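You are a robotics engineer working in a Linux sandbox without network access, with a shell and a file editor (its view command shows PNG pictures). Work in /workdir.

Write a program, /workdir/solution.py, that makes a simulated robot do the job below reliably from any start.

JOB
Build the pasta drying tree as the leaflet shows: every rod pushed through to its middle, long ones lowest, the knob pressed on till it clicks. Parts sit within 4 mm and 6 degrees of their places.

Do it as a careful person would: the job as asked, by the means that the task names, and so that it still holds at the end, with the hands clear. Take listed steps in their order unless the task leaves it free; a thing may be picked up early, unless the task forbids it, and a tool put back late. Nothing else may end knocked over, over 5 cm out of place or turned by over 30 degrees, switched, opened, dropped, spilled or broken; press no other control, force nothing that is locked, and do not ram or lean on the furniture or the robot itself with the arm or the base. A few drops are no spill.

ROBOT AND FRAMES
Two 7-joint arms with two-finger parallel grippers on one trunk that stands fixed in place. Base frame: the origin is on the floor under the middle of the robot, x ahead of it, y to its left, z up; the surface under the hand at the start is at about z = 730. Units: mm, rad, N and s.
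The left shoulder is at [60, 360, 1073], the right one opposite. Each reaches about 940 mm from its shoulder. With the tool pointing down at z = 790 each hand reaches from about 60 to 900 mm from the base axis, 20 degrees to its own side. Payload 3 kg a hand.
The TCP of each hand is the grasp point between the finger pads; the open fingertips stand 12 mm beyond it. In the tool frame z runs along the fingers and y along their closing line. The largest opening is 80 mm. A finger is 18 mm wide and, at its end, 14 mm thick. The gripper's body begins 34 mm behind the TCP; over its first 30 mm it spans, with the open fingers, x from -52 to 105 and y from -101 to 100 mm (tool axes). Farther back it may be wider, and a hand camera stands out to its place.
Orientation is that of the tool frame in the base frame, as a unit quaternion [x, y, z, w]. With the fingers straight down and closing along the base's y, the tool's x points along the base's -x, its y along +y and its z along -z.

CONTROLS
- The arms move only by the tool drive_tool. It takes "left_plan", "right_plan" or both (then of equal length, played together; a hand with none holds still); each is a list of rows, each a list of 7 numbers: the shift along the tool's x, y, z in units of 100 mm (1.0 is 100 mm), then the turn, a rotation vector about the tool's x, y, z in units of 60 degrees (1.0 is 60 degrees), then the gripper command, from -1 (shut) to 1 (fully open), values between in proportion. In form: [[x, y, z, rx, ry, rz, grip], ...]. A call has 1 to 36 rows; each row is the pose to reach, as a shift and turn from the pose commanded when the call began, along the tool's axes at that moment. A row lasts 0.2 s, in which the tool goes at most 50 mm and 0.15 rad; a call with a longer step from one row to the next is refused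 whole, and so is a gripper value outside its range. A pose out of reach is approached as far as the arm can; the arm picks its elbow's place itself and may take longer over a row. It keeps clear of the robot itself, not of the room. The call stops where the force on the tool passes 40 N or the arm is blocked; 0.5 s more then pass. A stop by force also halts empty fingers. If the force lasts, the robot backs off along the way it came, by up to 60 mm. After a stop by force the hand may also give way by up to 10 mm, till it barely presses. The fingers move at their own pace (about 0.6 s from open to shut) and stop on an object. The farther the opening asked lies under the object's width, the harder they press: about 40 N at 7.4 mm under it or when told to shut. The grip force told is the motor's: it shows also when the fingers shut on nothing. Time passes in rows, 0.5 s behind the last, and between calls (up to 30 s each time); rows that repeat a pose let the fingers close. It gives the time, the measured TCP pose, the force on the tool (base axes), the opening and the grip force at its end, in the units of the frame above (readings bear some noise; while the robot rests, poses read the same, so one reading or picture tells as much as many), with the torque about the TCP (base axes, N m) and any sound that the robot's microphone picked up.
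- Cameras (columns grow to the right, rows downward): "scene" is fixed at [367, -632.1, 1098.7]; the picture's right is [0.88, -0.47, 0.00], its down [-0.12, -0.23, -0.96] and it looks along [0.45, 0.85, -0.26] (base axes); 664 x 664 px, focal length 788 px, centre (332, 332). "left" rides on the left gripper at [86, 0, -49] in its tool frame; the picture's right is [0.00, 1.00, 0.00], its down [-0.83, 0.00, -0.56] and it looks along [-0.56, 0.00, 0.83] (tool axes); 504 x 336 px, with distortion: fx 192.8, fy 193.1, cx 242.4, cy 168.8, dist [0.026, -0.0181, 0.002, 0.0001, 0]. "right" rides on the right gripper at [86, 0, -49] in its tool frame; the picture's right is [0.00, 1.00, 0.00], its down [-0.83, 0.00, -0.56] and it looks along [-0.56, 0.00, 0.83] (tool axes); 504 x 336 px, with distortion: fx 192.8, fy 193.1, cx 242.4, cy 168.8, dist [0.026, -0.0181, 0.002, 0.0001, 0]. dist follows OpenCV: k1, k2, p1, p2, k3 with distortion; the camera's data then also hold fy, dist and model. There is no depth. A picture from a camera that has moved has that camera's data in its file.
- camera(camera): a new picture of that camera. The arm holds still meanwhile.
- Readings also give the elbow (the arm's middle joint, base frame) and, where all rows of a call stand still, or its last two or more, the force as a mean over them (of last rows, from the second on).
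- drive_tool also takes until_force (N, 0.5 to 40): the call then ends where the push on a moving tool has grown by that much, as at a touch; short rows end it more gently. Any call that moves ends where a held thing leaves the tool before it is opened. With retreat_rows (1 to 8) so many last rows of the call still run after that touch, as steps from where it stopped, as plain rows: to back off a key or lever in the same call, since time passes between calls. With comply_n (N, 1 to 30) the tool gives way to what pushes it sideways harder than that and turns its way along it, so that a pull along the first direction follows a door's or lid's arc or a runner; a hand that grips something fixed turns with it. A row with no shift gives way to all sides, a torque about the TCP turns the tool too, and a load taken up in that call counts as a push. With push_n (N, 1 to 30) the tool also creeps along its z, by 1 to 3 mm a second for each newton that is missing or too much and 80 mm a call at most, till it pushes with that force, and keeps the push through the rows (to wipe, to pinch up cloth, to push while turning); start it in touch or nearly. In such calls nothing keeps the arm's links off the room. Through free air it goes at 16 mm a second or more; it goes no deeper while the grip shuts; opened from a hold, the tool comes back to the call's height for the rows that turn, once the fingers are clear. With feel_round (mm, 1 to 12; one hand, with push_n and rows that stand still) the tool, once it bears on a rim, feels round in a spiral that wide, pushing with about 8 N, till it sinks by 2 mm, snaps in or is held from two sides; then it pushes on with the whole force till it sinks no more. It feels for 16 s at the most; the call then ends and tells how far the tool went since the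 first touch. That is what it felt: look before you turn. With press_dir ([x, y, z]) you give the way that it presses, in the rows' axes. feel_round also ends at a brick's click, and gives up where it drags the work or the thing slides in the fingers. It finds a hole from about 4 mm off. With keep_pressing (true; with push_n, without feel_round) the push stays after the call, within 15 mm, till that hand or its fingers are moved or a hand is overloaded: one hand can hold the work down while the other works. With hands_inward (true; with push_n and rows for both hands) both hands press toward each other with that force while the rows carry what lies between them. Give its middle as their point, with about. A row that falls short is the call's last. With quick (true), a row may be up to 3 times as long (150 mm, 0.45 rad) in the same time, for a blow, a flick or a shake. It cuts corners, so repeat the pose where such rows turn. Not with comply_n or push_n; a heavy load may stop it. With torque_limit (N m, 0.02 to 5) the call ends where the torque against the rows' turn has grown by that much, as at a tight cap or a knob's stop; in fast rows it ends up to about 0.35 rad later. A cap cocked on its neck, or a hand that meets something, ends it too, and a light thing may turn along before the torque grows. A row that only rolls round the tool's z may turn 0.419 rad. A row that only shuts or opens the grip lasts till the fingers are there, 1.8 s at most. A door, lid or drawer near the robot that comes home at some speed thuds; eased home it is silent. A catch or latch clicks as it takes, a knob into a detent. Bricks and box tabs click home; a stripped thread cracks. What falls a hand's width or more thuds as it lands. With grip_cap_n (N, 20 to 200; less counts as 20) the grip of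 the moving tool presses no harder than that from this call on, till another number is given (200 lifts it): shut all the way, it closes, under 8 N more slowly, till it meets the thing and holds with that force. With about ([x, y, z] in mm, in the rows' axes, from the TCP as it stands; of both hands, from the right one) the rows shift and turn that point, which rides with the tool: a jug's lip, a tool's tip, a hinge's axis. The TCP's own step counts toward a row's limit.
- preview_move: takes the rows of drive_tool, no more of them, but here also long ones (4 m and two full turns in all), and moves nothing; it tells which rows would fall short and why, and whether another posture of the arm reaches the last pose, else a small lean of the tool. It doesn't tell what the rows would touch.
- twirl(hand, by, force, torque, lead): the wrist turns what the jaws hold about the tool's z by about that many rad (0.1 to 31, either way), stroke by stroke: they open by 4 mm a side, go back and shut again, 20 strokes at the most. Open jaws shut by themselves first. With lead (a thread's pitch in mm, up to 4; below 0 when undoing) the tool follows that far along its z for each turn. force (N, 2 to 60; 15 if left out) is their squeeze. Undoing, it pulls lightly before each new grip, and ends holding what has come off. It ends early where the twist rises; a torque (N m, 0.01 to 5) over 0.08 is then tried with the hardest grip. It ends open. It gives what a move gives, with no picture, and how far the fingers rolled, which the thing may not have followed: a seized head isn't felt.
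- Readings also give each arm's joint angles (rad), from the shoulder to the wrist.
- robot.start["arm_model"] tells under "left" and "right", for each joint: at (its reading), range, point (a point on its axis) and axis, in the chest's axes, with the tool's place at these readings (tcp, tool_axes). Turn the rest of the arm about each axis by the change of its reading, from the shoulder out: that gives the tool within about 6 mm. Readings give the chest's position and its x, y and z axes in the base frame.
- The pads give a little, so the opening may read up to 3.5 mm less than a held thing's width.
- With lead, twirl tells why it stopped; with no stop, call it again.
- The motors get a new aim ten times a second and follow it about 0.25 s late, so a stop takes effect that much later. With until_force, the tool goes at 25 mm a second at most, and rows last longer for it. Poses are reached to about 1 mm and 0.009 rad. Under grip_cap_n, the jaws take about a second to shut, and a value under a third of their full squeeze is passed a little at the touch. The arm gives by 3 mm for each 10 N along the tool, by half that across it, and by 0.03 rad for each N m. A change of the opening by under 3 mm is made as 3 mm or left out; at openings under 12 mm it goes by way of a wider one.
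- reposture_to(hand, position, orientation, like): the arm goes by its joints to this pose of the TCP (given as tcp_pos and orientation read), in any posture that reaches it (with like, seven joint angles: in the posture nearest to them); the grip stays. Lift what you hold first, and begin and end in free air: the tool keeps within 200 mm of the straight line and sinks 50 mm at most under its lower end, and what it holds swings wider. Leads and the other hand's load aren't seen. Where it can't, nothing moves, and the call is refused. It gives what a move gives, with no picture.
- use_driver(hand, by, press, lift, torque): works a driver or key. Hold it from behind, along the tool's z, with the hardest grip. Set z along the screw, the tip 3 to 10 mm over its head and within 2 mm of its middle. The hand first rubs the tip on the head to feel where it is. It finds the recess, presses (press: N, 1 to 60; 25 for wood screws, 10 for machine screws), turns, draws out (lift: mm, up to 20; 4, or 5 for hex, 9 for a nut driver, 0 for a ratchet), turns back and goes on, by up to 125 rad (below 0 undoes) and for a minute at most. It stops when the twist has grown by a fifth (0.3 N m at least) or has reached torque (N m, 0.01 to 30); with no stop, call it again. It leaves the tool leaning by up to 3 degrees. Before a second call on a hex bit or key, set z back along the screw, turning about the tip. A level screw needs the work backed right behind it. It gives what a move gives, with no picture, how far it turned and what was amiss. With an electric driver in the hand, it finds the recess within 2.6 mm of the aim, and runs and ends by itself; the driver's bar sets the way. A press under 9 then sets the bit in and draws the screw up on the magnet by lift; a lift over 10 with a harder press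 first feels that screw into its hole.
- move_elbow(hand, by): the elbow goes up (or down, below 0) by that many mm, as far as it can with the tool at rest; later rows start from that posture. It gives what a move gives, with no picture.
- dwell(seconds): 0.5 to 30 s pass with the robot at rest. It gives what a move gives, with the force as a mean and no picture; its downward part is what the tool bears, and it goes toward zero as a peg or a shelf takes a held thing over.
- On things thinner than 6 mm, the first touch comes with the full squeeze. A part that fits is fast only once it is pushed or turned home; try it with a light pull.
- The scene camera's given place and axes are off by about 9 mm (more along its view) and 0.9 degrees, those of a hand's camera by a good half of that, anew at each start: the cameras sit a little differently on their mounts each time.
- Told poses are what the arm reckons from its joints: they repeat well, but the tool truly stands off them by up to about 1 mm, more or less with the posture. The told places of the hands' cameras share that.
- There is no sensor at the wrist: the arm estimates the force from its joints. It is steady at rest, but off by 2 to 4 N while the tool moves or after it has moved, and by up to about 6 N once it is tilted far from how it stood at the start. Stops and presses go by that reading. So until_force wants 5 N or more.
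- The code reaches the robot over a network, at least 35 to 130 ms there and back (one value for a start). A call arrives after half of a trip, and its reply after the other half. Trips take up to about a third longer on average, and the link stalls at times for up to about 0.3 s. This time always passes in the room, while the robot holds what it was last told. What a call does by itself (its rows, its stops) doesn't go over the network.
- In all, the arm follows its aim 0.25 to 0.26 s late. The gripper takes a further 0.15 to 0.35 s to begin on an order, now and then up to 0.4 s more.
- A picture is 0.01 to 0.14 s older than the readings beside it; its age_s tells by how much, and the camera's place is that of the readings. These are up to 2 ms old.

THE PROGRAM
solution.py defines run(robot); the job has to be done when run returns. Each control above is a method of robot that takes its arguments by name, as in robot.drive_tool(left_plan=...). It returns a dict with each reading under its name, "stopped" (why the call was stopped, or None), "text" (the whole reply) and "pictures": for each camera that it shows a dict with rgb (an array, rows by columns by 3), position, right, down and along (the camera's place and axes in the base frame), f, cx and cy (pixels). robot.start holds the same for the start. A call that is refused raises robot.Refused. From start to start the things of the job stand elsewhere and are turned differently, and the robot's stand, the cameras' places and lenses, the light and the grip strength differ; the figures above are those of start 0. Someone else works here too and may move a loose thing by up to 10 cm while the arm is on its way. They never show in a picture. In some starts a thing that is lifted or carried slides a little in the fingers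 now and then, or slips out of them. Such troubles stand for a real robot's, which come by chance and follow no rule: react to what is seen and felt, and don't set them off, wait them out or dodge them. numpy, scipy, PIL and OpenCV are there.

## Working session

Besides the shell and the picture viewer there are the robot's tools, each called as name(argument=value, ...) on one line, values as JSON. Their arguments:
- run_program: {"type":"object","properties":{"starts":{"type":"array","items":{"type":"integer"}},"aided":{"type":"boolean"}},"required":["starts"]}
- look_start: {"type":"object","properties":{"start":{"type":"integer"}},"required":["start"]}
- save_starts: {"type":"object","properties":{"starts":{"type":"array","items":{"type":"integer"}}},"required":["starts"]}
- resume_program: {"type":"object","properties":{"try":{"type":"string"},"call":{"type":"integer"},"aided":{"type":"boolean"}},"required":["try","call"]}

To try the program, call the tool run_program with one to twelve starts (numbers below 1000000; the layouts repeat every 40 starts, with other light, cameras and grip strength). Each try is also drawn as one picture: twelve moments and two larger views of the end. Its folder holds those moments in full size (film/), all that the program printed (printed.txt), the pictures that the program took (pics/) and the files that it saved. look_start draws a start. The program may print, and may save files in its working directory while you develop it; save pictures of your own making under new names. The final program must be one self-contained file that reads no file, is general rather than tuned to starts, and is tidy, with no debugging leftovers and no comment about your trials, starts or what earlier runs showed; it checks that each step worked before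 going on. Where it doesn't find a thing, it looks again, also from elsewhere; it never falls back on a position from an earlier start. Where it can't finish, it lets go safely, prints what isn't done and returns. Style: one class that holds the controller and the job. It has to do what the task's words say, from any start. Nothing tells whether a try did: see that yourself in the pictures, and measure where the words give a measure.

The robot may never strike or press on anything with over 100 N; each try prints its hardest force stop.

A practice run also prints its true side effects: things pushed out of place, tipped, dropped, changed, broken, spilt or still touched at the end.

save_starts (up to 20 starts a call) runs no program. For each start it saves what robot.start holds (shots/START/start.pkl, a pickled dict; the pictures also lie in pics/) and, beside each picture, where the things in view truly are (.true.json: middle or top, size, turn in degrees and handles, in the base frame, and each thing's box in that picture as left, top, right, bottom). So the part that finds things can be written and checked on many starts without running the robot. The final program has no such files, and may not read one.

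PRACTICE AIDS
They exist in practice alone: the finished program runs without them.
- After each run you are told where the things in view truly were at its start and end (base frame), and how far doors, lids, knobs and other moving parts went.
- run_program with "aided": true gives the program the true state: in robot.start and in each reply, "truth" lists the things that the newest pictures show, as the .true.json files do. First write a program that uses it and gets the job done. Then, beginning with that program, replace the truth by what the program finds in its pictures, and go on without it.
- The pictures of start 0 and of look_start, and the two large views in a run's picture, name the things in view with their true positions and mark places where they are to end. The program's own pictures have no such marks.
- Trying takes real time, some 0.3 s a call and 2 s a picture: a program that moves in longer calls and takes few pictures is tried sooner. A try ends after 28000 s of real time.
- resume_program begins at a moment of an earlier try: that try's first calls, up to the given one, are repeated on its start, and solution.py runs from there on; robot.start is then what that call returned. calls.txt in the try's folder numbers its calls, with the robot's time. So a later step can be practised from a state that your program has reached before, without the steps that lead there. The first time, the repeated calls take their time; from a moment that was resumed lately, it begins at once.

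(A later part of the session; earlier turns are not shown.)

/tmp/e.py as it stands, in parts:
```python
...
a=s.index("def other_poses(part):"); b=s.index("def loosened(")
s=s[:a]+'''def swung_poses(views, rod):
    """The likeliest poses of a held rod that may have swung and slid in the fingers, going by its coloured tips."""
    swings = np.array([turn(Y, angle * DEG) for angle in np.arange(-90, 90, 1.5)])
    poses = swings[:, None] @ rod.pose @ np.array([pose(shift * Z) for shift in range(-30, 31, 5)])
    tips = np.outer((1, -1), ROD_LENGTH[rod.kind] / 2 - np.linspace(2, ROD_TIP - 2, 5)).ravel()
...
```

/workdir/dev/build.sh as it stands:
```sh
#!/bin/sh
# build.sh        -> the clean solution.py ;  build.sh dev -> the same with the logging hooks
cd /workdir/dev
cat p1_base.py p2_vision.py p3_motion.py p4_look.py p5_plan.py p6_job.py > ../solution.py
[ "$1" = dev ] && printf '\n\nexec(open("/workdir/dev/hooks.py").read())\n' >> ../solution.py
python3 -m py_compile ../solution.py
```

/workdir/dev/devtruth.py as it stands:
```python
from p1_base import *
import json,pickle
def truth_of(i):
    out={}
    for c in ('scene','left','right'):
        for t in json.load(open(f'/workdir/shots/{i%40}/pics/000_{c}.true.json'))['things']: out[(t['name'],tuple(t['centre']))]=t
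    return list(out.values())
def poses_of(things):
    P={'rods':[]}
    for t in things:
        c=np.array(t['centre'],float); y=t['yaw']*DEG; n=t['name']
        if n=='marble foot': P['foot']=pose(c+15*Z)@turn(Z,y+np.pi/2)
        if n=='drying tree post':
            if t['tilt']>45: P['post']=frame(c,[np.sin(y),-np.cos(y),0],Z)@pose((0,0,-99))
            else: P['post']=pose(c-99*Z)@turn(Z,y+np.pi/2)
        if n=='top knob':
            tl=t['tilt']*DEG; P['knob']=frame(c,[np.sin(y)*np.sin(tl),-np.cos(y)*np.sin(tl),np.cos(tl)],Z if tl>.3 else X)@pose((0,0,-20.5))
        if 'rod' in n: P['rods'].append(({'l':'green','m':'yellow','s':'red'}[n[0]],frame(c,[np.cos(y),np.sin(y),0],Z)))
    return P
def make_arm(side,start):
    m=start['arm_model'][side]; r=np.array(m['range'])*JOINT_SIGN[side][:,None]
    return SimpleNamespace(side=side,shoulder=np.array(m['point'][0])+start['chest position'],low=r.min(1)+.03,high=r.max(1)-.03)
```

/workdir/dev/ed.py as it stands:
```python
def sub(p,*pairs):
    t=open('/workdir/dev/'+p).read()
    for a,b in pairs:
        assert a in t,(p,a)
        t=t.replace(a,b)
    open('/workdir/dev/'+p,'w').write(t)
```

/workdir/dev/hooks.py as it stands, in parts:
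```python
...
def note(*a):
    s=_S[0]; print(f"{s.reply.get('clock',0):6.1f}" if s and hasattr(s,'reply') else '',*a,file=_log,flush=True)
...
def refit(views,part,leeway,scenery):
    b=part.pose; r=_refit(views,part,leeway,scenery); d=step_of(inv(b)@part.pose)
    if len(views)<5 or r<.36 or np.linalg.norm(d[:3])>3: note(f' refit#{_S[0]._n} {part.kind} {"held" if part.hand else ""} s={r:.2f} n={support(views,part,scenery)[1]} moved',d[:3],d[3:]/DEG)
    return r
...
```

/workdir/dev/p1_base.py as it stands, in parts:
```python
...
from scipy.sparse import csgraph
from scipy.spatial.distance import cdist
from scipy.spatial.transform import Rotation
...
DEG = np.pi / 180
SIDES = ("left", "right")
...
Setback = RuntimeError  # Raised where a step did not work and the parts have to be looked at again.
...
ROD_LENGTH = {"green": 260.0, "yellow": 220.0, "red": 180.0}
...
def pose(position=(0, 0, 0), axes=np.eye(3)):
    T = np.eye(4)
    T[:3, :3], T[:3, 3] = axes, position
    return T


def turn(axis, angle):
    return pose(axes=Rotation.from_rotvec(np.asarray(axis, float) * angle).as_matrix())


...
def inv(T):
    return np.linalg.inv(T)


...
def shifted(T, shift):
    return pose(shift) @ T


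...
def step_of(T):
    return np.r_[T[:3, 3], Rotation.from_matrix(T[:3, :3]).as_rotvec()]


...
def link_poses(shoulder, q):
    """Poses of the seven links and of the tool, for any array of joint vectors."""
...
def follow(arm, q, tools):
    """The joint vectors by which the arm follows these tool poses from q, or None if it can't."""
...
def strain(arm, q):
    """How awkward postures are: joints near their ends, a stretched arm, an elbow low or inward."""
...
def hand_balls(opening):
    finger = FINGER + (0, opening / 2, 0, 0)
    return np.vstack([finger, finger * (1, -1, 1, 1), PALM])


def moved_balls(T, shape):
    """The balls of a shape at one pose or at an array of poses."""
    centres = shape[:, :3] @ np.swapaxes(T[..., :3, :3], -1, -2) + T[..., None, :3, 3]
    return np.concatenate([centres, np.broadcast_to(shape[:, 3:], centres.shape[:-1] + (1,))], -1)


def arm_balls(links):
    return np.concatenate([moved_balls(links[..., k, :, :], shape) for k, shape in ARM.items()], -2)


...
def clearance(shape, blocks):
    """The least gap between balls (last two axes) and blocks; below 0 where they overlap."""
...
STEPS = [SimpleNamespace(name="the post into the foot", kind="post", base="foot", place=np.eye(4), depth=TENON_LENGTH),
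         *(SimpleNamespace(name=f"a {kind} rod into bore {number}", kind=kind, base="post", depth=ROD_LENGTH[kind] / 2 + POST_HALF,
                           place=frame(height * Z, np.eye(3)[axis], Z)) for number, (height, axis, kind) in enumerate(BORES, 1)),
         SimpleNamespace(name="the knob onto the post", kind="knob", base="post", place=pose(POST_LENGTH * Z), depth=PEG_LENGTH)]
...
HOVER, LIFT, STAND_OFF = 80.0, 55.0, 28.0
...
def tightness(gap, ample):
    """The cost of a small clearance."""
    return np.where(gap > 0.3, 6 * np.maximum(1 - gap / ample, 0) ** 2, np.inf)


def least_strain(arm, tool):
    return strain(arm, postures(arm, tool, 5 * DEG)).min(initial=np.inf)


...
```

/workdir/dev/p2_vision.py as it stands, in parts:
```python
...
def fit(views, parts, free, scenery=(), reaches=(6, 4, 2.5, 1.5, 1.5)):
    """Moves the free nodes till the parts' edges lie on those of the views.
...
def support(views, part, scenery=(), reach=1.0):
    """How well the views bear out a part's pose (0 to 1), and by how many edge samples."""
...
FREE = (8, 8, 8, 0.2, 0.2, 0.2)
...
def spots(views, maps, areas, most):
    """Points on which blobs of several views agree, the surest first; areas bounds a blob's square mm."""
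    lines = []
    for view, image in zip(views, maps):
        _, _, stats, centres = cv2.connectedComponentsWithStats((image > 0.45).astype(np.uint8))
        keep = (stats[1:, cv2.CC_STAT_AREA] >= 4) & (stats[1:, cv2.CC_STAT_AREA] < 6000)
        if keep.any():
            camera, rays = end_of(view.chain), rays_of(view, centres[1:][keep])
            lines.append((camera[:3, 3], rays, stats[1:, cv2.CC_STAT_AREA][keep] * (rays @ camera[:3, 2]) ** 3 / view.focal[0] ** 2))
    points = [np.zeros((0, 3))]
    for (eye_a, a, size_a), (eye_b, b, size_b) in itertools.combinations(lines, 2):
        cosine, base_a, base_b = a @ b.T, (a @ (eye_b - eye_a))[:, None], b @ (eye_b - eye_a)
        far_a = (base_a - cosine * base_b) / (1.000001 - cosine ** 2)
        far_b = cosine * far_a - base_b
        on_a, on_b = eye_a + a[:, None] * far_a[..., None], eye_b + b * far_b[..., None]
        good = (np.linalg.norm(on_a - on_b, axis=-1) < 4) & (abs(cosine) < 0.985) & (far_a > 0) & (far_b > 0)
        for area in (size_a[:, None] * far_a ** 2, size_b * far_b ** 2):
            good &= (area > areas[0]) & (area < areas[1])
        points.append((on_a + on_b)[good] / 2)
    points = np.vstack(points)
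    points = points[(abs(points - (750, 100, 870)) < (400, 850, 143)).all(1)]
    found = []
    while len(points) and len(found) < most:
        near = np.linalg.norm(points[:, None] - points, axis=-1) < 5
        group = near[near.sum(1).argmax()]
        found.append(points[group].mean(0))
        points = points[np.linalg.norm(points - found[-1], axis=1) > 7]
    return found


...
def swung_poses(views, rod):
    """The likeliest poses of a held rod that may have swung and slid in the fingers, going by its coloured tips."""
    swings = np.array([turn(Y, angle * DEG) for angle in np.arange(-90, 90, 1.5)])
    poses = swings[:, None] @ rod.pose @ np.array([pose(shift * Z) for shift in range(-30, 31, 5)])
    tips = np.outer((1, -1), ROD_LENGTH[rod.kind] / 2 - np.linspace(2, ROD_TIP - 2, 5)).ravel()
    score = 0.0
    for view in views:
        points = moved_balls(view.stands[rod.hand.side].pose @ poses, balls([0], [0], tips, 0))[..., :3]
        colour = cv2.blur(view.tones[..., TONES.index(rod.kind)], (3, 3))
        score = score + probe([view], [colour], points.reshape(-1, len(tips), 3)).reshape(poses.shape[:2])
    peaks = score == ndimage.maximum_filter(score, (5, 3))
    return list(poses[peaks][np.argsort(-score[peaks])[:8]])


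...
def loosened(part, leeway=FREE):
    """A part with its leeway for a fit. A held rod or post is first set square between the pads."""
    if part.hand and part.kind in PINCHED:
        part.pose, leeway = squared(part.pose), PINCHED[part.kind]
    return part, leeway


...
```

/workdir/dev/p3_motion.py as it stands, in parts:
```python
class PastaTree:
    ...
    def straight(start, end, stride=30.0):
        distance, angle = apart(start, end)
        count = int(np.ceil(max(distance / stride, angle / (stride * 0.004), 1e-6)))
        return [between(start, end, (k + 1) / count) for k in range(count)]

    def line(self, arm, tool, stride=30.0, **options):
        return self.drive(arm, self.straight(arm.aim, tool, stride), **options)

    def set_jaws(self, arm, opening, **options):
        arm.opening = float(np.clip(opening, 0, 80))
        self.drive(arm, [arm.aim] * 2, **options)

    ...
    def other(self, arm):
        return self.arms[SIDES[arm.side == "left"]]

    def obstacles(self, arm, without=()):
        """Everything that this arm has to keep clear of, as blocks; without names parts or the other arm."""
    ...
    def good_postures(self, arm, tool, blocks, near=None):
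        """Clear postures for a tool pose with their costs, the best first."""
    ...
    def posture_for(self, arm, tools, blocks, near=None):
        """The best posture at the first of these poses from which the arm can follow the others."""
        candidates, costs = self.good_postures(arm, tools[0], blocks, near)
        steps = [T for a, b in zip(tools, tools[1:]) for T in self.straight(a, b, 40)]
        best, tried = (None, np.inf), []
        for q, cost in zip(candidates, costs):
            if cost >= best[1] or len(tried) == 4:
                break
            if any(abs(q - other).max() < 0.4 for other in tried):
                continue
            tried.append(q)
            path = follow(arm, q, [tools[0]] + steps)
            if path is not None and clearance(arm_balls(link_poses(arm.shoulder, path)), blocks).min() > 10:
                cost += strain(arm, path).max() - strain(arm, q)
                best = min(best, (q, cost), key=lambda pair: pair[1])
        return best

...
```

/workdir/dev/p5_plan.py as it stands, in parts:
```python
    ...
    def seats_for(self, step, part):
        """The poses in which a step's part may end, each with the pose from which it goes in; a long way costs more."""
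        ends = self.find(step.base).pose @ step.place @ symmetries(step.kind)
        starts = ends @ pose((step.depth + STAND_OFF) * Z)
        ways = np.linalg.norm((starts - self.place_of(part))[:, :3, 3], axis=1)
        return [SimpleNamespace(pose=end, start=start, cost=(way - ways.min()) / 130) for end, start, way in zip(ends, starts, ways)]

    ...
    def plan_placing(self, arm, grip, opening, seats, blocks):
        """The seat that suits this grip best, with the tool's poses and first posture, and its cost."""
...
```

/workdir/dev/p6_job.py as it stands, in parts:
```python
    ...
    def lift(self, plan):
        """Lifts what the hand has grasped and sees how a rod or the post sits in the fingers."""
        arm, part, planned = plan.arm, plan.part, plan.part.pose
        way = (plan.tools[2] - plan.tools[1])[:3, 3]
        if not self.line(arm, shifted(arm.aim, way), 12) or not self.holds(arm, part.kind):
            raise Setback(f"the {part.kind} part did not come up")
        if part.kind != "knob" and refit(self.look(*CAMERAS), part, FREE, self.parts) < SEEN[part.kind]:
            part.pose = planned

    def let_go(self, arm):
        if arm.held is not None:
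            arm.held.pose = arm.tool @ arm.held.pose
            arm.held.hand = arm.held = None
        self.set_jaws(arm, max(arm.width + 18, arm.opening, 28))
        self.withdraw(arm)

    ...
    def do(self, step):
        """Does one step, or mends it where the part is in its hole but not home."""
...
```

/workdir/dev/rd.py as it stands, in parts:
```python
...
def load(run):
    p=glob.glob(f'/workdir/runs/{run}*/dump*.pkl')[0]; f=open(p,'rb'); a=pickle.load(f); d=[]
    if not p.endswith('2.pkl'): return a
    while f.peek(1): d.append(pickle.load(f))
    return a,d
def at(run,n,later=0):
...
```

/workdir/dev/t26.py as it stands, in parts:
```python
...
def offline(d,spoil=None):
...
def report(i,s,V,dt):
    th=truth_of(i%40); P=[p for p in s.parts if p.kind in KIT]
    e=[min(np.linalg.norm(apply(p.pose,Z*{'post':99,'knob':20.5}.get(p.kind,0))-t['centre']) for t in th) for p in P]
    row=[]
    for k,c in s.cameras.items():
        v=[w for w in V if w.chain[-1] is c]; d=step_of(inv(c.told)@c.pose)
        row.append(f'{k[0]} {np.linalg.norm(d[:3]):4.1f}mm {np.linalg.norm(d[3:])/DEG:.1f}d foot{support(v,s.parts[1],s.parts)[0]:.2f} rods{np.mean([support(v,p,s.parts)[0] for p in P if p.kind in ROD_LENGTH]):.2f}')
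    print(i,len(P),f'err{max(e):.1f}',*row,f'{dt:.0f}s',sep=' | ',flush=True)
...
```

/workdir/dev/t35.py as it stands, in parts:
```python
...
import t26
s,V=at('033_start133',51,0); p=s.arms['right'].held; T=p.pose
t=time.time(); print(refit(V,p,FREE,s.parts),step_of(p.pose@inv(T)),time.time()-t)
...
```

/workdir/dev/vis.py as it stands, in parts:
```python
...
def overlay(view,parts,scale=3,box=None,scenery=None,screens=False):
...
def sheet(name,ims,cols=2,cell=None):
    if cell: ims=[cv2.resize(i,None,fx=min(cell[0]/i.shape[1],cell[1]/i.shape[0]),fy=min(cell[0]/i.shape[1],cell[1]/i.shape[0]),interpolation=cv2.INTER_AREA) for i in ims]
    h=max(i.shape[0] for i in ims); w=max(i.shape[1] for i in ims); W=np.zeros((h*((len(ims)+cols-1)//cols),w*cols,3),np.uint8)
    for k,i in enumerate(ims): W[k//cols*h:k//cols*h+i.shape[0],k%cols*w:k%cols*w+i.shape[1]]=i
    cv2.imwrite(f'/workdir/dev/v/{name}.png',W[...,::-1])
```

```bash
cd /workdir/dev; python3 - <<'E'
from rd import *
s,V=at('039_start253',10,0); a=s.arms['left']; p=a.held; refit(V,p,FREE,s.parts); print(inv(p.pose))
seats=s.seats_for(STEPS[0],p); blocks=s.obstacles(a,[s.other(a)])
for op in (42,50): print(op,s.plan_placing(a,inv(p.pose),op,seats,blocks)[1])
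s0,_=at('039_start253',10,0); g=inv(s0.arms['left'].held.pose); print(g)
for G in (g,inv(p.pose)):
  for seat in seats:
    T=seat.pose@G; tools=[seat.start@G,T,T@pose(-HOVER*Z)]
    print(T[:3,3],T[:3,2],T[:3,0],clearance(moved_balls(np.array(tools),hand_balls(50)),blocks),[least_strain(a,t) for t in tools],s.posture_for(a,tools,blocks)[1], s.good_postures(a,tools[0],blocks)[1][:3])
E
cat t26.py | head -30
```

```text
[[  0.26   0.01  -0.96   7.27]
 [ -0.01   1.     0.01  -0.34]
 [  0.96   0.     0.26 104.76]
 [  0.     0.     0.     1.  ]]
42 inf
50 inf
[[  0.26  -0.    -0.97   6.76]
 [  0.     1.     0.     0.  ]
 [  0.97   0.     0.26 104.19]
 [  0.     0.     0.     1.  ]]
[767.23 181.34 876.26] [-0.97 -0.03  0.26] [0.26 0.01 0.97] [ 83.02  33.02 -17.35] [np.float64(inf), np.float64(inf), np.float64(inf)] inf []
[753.71 180.9  876.26] [0.97 0.03 0.26] [-0.26 -0.01  0.97] [85.02 33.02 36.14] [np.float64(1.3946740901512695), np.float64(1.3294266448548289), np.float64(1.2409142406185711)] 1.3638978249851545 [1.36 1.38 1.39]
[767.75 181.02 876.83] [-0.96 -0.02  0.26] [0.26 0.   0.96] [ 82.24  33.23 -18.4 ] [np.float64(inf), np.float64(inf), np.float64(inf)] inf []
[753.19 181.22 876.83] [0.96 0.02 0.26] [-0.26 -0.    0.96] [85.23 33.23 35.45] [np.float64(1.4368505056065275), np.float64(1.3693990798367297), np.float64(1.2585436433562536)] inf [1.44 1.44 1.49]
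"""offline first survey on all datasets: per-camera calibration and support"""
from rd import *
from devtruth import truth_of
import os
def data(d):
    if os.path.exists(d+'/survey.pkl'):
        start,log,parts=pickle.load(open(d+'/survey.pkl','rb')); return start,[(p,{k:st[k][:3] for k in SIDES}) for p,st in log[1:8]]
    start,dump=pickle.load(open(d+'/dump.pkl','rb')); return start,[(p,{k:st['arms'][k][:3] for k in SIDES}) for p,st in dump[1:8]]
def offline(d,spoil=None):
    start,log=data(d)
    s=PastaTree(SimpleNamespace(start=start)); keep=[]
    if spoil is not None:
        for k,c in s.cameras.items(): c.pose=c.told=c.told@nudge(spoil[k])
    def overview(middle,scatter):
        if keep: return []
        V=[]
        for pics,st in log:
            for k,a in s.arms.items(): a.tool,a.q,a.width=st[k]
            V+=s.views_of(pics)
        keep.extend(V); return V
    s.overview=overview; s.survey(0); return s,keep
def sets():
    seen={}
    for d in sorted(glob.glob('/workdir/runs/0*_start*')):
        if int(d.split('/')[-1][:3])>=17 and (os.path.exists(d+'/survey.pkl') or os.path.exists(d+'/dump.pkl')): seen.setdefault(int(d.split('start')[1]),d)
    return list(seen.items())
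def report(i,s,V,dt):
    th=truth_of(i%40); P=[p for p in s.parts if p.kind in KIT]
    e=[min(np.linalg.norm(apply(p.pose,Z*{'post':99,'knob':20.5}.get(p.kind,0))-t['centre']) for t in th) for p in P]
    row=[]
```

```bash
cd /workdir/dev; python3 - <<'E'
from rd import *
s,V=at('039_start253',10,0); a=s.arms['left']; p=a.held; refit(V,p,FREE,s.parts)
seat=s.seats_for(STEPS[0],p)[1]; blocks=s.obstacles(a,[s.other(a)]); G=inv(p.pose)
T=seat.pose@G; tools=[seat.start@G,T,T@pose(-HOVER*Z)]
C,c=s.good_postures(a,tools[0],blocks); steps=[T for x,y in zip(tools,tools[1:]) for T in s.straight(x,y,40)]
print(len(C))
for q,k in list(zip(C,c))[:24]:
    path=follow(a,q,[tools[0]]+steps)
    print(q,round(k,2),None if path is None else clearance(arm_balls(link_poses(a.shoulder,path)),blocks))
E
```

```text
67
[-0.93  0.8   0.59  1.99  2.54  1.25 -0.12] 1.44 [82.92 56.92 30.92 20.36  9.8 ]
[-0.86  0.77  0.52  2.    2.57  1.28 -0.08] 1.44 [82.92 56.92 30.92 20.36  9.8 ]
[-0.99  0.83  0.66  1.99  2.51  1.23 -0.15] 1.49 [82.92 56.92 30.92 20.36  9.8 ]
[-0.79  0.74  0.45  2.    2.6   1.31 -0.05] 1.49 [82.92 56.92 30.92 20.36  9.8 ]
[-1.05  0.87  0.72  1.98  2.48  1.19 -0.19] 1.59 [82.92 56.92 30.92 20.36  9.8 ]
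[-0.72  0.72  0.38  2.01  2.64  1.33 -0.01] 1.61 [82.92 56.92 30.92 20.36  9.8 ]
[-1.1   0.91  0.78  1.98  2.45  1.16 -0.22] 1.73 [82.92 56.92 30.92 20.36  9.8 ]
[-0.64  0.7   0.3   2.01  2.67  1.35  0.02] 1.79 [82.92 56.92 30.92 20.36  9.8 ]
[-1.15  0.95  0.83  1.97  2.42  1.13 -0.26] 1.91 [82.92 56.92 30.92 20.36  9.8 ]
[-0.57  0.69  0.22  2.02  2.7   1.37  0.06] 2.02 [82.92 56.92 30.92 20.36  9.8 ]
[ 2.1  -0.87 -2.42  1.98  2.48  1.19 -0.19] 2.05 [82.92 56.92 30.92 20.36  9.8 ]
[ 2.15 -0.83 -2.48  1.99  2.51  1.23 -0.15] 2.11 [82.92 56.92 30.92 20.36  9.8 ]
[-1.19  1.    0.88  1.96  2.39  1.09 -0.29] 2.13 [82.92 56.92 30.92 20.36  9.8 ]
[ 2.04 -0.91 -2.36  1.98  2.45  1.16 -0.22] 2.13 [82.92 56.92 30.92 20.36  9.8 ]
[ 1.99 -0.95 -2.31  1.97  2.42  1.13 -0.26] 2.28 [82.92 56.92 30.92 20.36  9.8 ]
[-0.49  0.68  0.14  2.02  2.73  1.39  0.09] 2.29 [82.92 56.92 30.92 20.36  9.8 ]
[ 2.21 -0.8  -2.55  1.99  2.54  1.25 -0.12] 2.32 [82.92 56.92 30.92 20.36  9.8 ]
[-1.24  1.05  0.93  1.96  2.37  1.06 -0.33] 2.37 [82.92 56.92 30.92 20.36  9.8 ]
[ 1.95 -1.   -2.26  1.96  2.39  1.09 -0.29] 2.46 [82.92 56.92 30.92 20.36  9.8 ]
[-0.41  0.67  0.06  2.03  2.76  1.41  0.13] 2.59 [82.92 56.92 30.92 20.36  9.8 ]
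[-1.27  1.1   0.98  1.95  2.34  1.02 -0.36] 2.62 [82.92 56.92 30.92 20.36  9.8 ]
[ 1.91 -1.05 -2.21  1.96  2.37  1.06 -0.33] 2.67 [82.92 56.92 30.92 20.36  9.8 ]
[ 2.28 -0.77 -2.62  2.    2.57  1.28 -0.08] 2.71 [82.92 56.92 30.92 20.36  9.8 ]
[ 0.8   1.38 -1.13  2.02 -2.71  1.38  1.  ] 2.88 [82.92 56.92 30.92 20.36  9.8 ]
```

```bash
cd /workdir/dev; python3 rd.py 039_start234 0 17 18; sed -n '1,200p' ../runs/039_start234/calls.txt | awk '$2>110 && $2<135' | tr '\n' ';'
```

```text
62 110.2 s reposture_to;63 111.9 s reposture_to;64 112.0 s camera;65 112.2 s camera;66 112.3 s camera;67 114.8 s drive_tool;68 114.9 s camera;69 115.0 s camera;70 115.1 s camera;71 117.6 s drive_tool;72 119.2 s drive_tool;73 120.9 s drive_tool;74 121.0 s camera;75 121.1 s camera;76 121.2 s camera;77 124.0 s reposture_to;78 125.9 s reposture_to;79 127.7 s reposture_to;80 130.2 s reposture_to;81 131.2 s drive_tool;82 132.5 s drive_tool;83 134.3 s drive_tool;
```

View /workdir/dev/v/m.png

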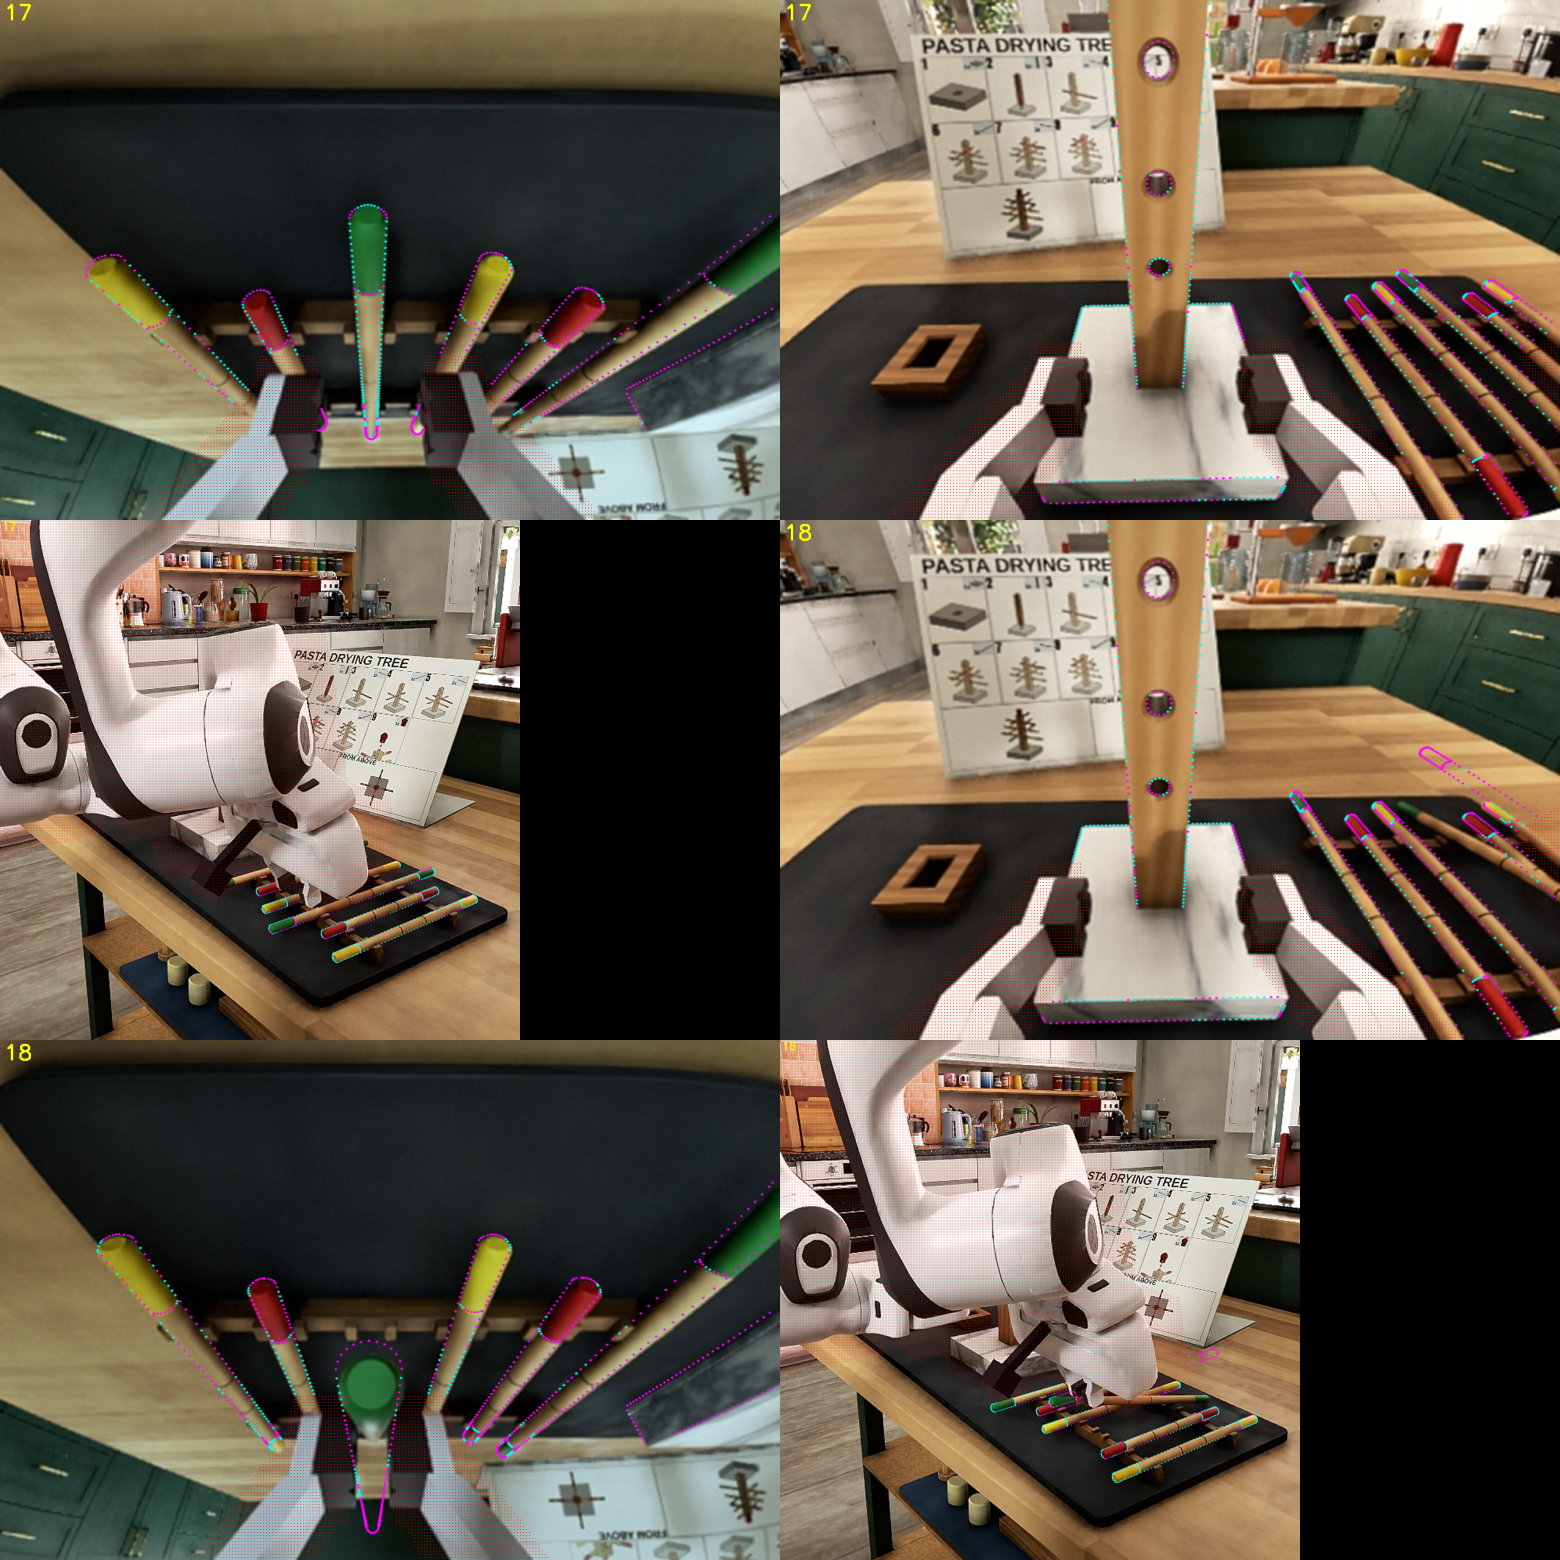

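```bash
cd /workdir/dev; cat > t40.py <<'E'
from rd import *
s,V=at('039_start234',18,0); a=s.arms['right']; p=a.held; T0=p.pose; print(T0,a.width)
for T in swung_poses(V,p):
    p.pose=T; d=step_of(T@inv(T0)); s0=support(V,p,s.parts); fit(V,[p],[loosened(p)],s.parts); e=step_of(p.pose@inv(T0))
    print(d[:3],round(d[4]/DEG,1),s0,'->',e[:3],round(e[4]/DEG,1),[support([v],p,s.parts) for v in V])
for ang in (-20,-17,-14,-11,11,14,17,20):
    p.pose=turn(Y,ang*DEG)@T0; fit(V,[p],[loosened(p)],s.parts); e=step_of(p.pose@inv(T0)); print(ang,e[:3],round(e[4]/DEG,1),round(support(V,p,s.parts)[0],2),[support([v],p,s.parts) for v in V])
E
python3 t40.py | sed 's/np.float64//g; s/\(\.[0-9][0-9]\)[0-9]*/\1/g'
```

```text
[[ -0.26   0.     0.97 -79.21]
 [  0.     1.     0.     0.  ]
 [ -0.97   0.    -0.26  24.22]
 [  0.     0.     0.     1.  ]] 8.8
[-10.   0.   0.] -15.0 ((0.10), 210) -> [-15.52   0.22  -0.55] -14.6 [((0.05), 62), ((0.18), 70), ((0.07), 72)]
[-14.82   0.    -2.35] -24.0 ((0.07), 192) -> [-16.16   0.13  -5.07] -22.8 [((0.04), 56), ((0.16), 62), ((0.06), 72)]
[-4.92  0.   -0.91] -25.5 ((0.08), 198) -> [-1.62  0.26  0.59] -25.3 [((0.05), 51), ((0.17), 71), ((0.05), 81)]
[-4.94  0.    0.78] -6.0 ((0.13), 229) -> [-9.56  0.16  0.6 ] -5.3 [((0.06), 59), ((0.22), 89), ((0.10), 70)]
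[-1.29  0.   -4.83] -90.0 ((0.07), 75) -> [-0.28 -0.18 -8.74] -87.6 [(0.0, 0), ((0.14), 51), ((0.02), 25)]
[ -8.13   0.   -18.27] -81.0 ((0.08), 70) -> [ -3.77  -0.01 -19.9 ] -79.4 [(0.0, 0), ((0.08), 48), ((0.04), 26)]
[ 12.59   0.   -15.54] 36.0 ((0.05), 167) -> [  3.12   0.26 -22.38] 39.7 [((0.01), 39), ((0.16), 68), ((0.01), 32)]
[ 12.99   0.   -15.21] 34.5 ((0.05), 157) -> [  5.16   0.27 -21.26] 38.0 [((0.01), 37), ((0.16), 66), ((0.00), 33)]
-20 [ 1.83  0.12 -1.73] -19.6 0.1 [((0.04), 54), ((0.14), 72), ((0.08), 81)]
-17 [ 1.43  0.15 -0.22] -15.6 0.12 [((0.05), 56), ((0.15), 80), ((0.09), 81)]
-14 [1.16 0.23 0.64] -13.3 0.13 [((0.07), 57), ((0.16), 86), ((0.10), 81)]
-11 [1.21 0.24 1.  ] -12.0 0.14 [((0.09), 58), ((0.16), 90), ((0.10), 81)]
11 [0.2  0.18 3.99] 9.0 0.16 [((0.05), 56), ((0.31), 56), ((0.07), 81)]
14 [ 4.53  0.07 -0.98] 14.3 0.15 [((0.17), 57), ((0.04), 24), ((0.13), 87)]
17 [-1.6   0.02  4.25] 17.0 0.22 [((0.25), 63), ((0.03), 24), ((0.21), 89)]
20 [-4.17  0.01  2.07] 18.2 0.2 [((0.24), 62), ((0.03), 30), ((0.19), 82)]
```

```bash
cd /workdir/dev; cat > t40.py <<'E'
from rd import *
s,V=at('039_start234',18,0); a=s.arms['right']; p=a.held; T0=p.pose; R=[]
for ang,dz,dx in itertools.product((12,15,18),(0,5,10),(-10,0,10)):
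    p.pose=pose((dx,0,dz))@turn(Y,ang*DEG)@T0; fit(V,[p],[loosened(p)],s.parts); R.append((support(V,p,s.parts)[0],p.pose))
sc,p.pose=max(R,key=lambda r:r[0]); print(sc,step_of(p.pose@inv(T0))[3:]/DEG,p.pose,[support([v],p,s.parts) for v in V],[round(r[0],2) for r in R])
ims=[overlay(v,[p],4,scenery=s.parts,screens=False) for v in V]
ims=[ims[0][500:1100,1600:2016],ims[1][700:1344,700:1250],ims[2][1700:2150,1000:1900]]
sheet('m',ims,3,(600,600))
E
python3 t40.py | sed 's/np.float64//g; s/\(\.[0-9][0-9]\)[0-9]*/\1/g'
```

```text
0.35 [-0.05 14.87 -0.13] [[ -0.5    0.     0.87 -67.28]
 [ -0.     1.    -0.     0.17]
 [ -0.87  -0.    -0.5   53.69]
 [  0.     0.     0.     1.  ]] [((0.33), 65), ((0.21), 41), ((0.37), 98)] [(0.08), (0.08), (0.25), (0.06), (0.25), (0.2), (0.21), (0.25), (0.36), (0.15), (0.15), (0.36), (0.14), (0.36), (0.36), (0.22), (0.36), (0.36), (0.24), (0.22), (0.21), (0.22), (0.33), (0.36), (0.23), (0.36), (0.23)]
```

View /workdir/dev/v/m.png

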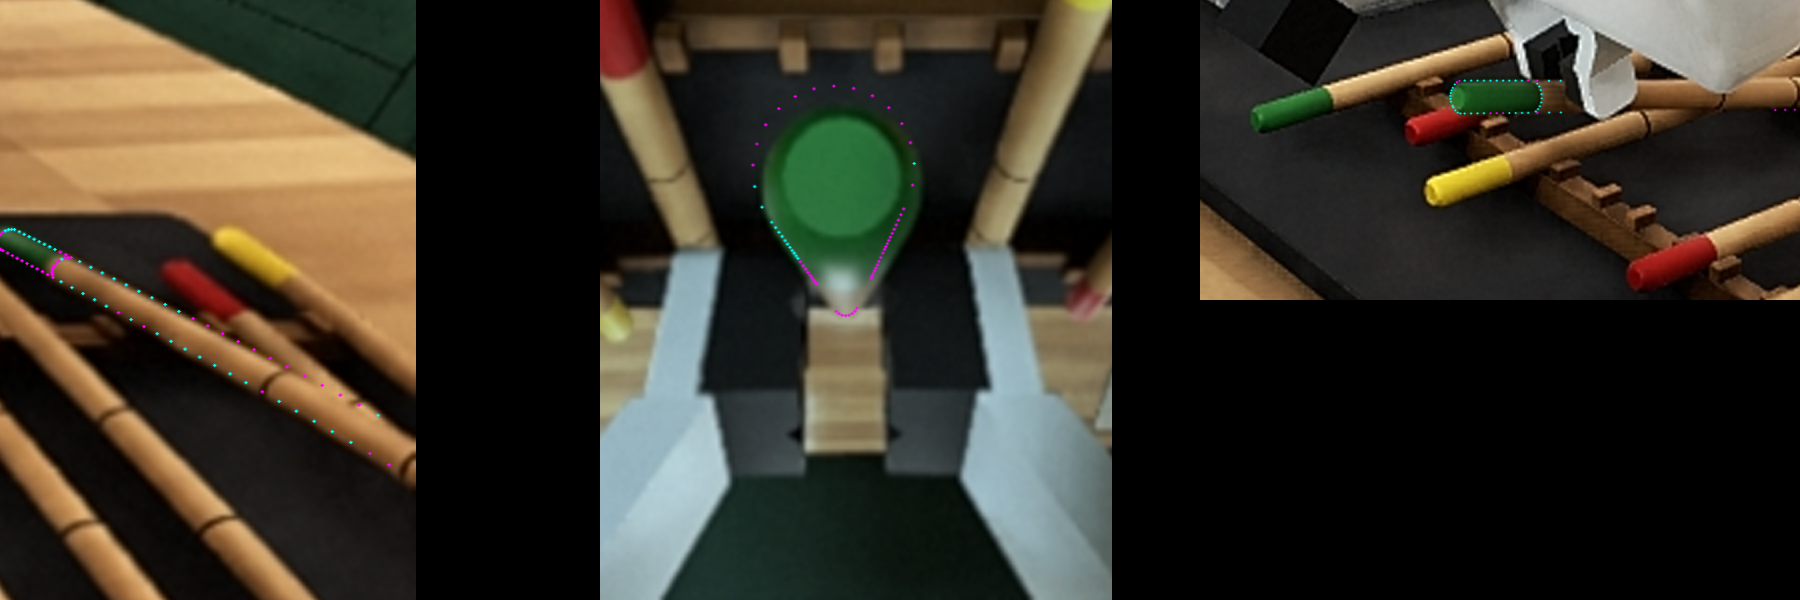

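```bash
cd /workdir/dev; PYTHONPATH=. python3 - <<'E'
from ed import sub
sub('p2_vision.py',
('''    swings = np.array([turn(Y, angle * DEG) for angle in np.arange(-90, 90, 1.5)])
    poses = swings[:, None] @ rod.pose @ np.array([pose(shift * Z) for shift in range(-30, 31, 5)])
''','''    swings = np.array([[pose(sag * Z) @ turn(Y, angle * DEG) for sag in range(-4, 13, 4)] for angle in np.arange(-90, 90, 1.5)])
    poses = swings[:, :, None] @ rod.pose @ np.array([pose(shift * Z) for shift in range(-30, 31, 5)])
'''),
('''.reshape(poses.shape[:2])
    peaks = score == ndimage.maximum_filter(score, (5, 3))
    return list(poses[peaks][np.argsort(-score[peaks])[:8]])''','''.reshape(poses.shape[:3])
    peaks = score == ndimage.maximum_filter(score, 3)
    return list(poses[peaks][np.argsort(-score[peaks])[:10]])'''),
('''        near = np.linalg.norm(points[:, None] - points, axis=-1) < 5
        group = near[near.sum(1).argmax()]
        found.append(points[group].mean(0))
''','''        groups = KDTree(points).query_ball_point(points, 5)
        found.append(points[max(groups, key=len)].mean(0))
'''))
sub('p1_base.py',('from scipy.spatial.distance import cdist','from scipy.spatial import KDTree\nfrom scipy.spatial.distance import cdist'))
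sub('p3_motion.py',
('''            if path is not None and clearance(arm_balls(link_poses(arm.shoulder, path)), blocks).min() > 10:
                cost += strain(arm, path).max() - strain(arm, q)
''','''            if path is not None:
                gap = clearance(arm_balls(link_poses(arm.shoulder, path)), blocks).min()
                cost += strain(arm, path).max() - strain(arm, q) + tightness(gap - 8, 20)
'''))
sub('p6_job.py',
('''        arm, part, planned = plan.arm, plan.part, plan.part.pose
''','''        arm, part, planned = plan.arm, plan.part, plan.part.pose
'''),
('''            part.pose = planned

''','''            part.pose = planned
        before, now = (np.linalg.norm(np.cross(T[:3, 3], T[:3, 2])) for T in (planned, part.pose))
        if part.kind in ROD_LENGTH and now > max(before + 3, 10):
            self.line(arm, arm.origin, 10, until_force=6)
            self.let_go(arm)
            raise Setback(f"the {part.kind} part has slid to the fingertips")

'''))
E
cat > t40.py <<'E'
from rd import *
import tracemalloc,t26
for run,n in (('039_start234',18),('033_start133',51),('039_start234',46+1)):
    s,V=at(run,n,0); p=s.arms['right'].held or s.arms['left'].held; T0=p.pose; t=time.time(); sc=refit(V,p,FREE,s.parts)
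    print(run,sc,step_of(p.pose@inv(T0))[3:]/DEG,[np.linalg.norm(np.cross(T[:3,3],T[:3,2])) for T in (T0,p.pose)],time.time()-t)
def data(d):
    start,dump=load(d.split('/')[-1]); return start,[(p,{k:st['arms'][k][:3] for k in SIDES}) for p,st in dump[1:8]]
t26.data=data
tracemalloc.start(); t=time.time(); s,V=t26.offline('/workdir/runs/039_start243'); print(tracemalloc.get_traced_memory()[1]>>20); t26.report(243,s,V,time.time()-t)
E
python3 t40.py; grep -E "SURVEY|plan (knob|post)" ../runs/039_start243/log.txt | cut -c1-110
```

```text
039_start234 0.35633547479688854 [-0.05 14.93 -0.13] [np.float64(2.8977774788672086), np.float64(13.127134442496452)] 1.2025418281555176
033_start133 0.38014780499962325 [-0.04 23.59 -0.09] [np.float64(2.4505350411746574), np.float64(8.982549176298589)] 1.1449921131134033
039_start234 0.4844452856236785 [0.06 0.31 0.23] [np.float64(2.8977774788672086), np.float64(2.2279320348687146)] 1.08526611328125
296
243 | 8 | err1.5 | l  5.3mm 0.3d foot0.73 rods0.41 | r  5.8mm 0.7d foot0.79 rods0.52 | s  4.7mm 0.7d foot0.46 rods0.40 | 40s
  31.1 SURVEY 27s [('foot', 728, 60, 772), ('leaflet', 998, -13, 730), ('post', 826, 180, 866), ('green', 745,
  31.1 plan knob NONE 19s
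  31.1 plan knob left at20 tilt-0 cam-1 lean4 op59 c7.9 5s at [620.3  65.3 764.8]
  87.1 plan knob left at27 tilt10 cam+1 lean0 op49 c2.2 1s at [595.1 246.5 762.2]
  87.1 plan post left at158 tilt30 cam+1 lean-0 op50 c3.3 2s at [819.7 180.4 925.4]
 388.8 plan knob left at27 tilt10 cam+1 lean0 op49 c2.2 0s at [595.1 246.5 762.2]
 480.2 SURVEY 11s [('foot', 728, 59, 772), ('leaflet', 998, -13, 730), ('post', 728, 58, 872), ('green', 729, 
```

```bash
cd /workdir/dev; cat > extra.py <<'E'
import os
def _faults(s,plan):
    """plan: {step index: fault}; each fires once"""
    plan=dict(plan); cur=[None]; do,push,through=s.do,s.push_home,s.pass_through
    def do2(st): cur[0]=next(k for k,x in enumerate(STEPS) if x is st); return do(st)
    def push2(step,arm,axis,out):
        f=plan.get(cur[0])
        if f and f[0]=='stop':
            plan.pop(cur[0]); note('FAULT',f)
            if f[1] is not None: s.line(arm,shifted(arm.aim,(f[1]-out)*axis),6,until_force=12)
            return
        return push(step,arm,axis,out)
    def through2(arm,way):
        f=plan.get(cur[0])
        if f and f[0]=='drop' and arm.held is not None:
            plan.pop(cur[0]); W=np.r_[[arm.q],way]; x=f[1]*(len(W)-1); k=min(int(x),len(W)-2); q=W[k]+(W[k+1]-W[k])*(x-k)
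            through(arm,np.r_[W[1:k+1],[q]]); note('FAULT',f,(arm.aim@arm.held.pose)[:3,3]); s.set_jaws(arm,arm.width+14); s.set_jaws(arm,0)
            raise Setback('dropped')
        return through(arm,way)
    s.do,s.push_home,s.pass_through=do2,push2,through2
_faults(s,{0:{3:('stop',35),4:('stop',-14),7:('stop',None)},1:{0:('drop',.5)},2:{7:('drop',1)},3:{6:('drop',1)},4:{3:('drop',1),5:('drop',.5)},
 5:{0:('drop',1)},6:{7:('drop',.6)},7:{0:('stop',None),2:('stop',100),7:('stop',3)},8:{5:('drop',1)},9:{1:('drop',1),4:('drop',.7)}}[int(os.getcwd().split('start')[1])%10])
E
./build.sh dev
```

```text
(no output)
```

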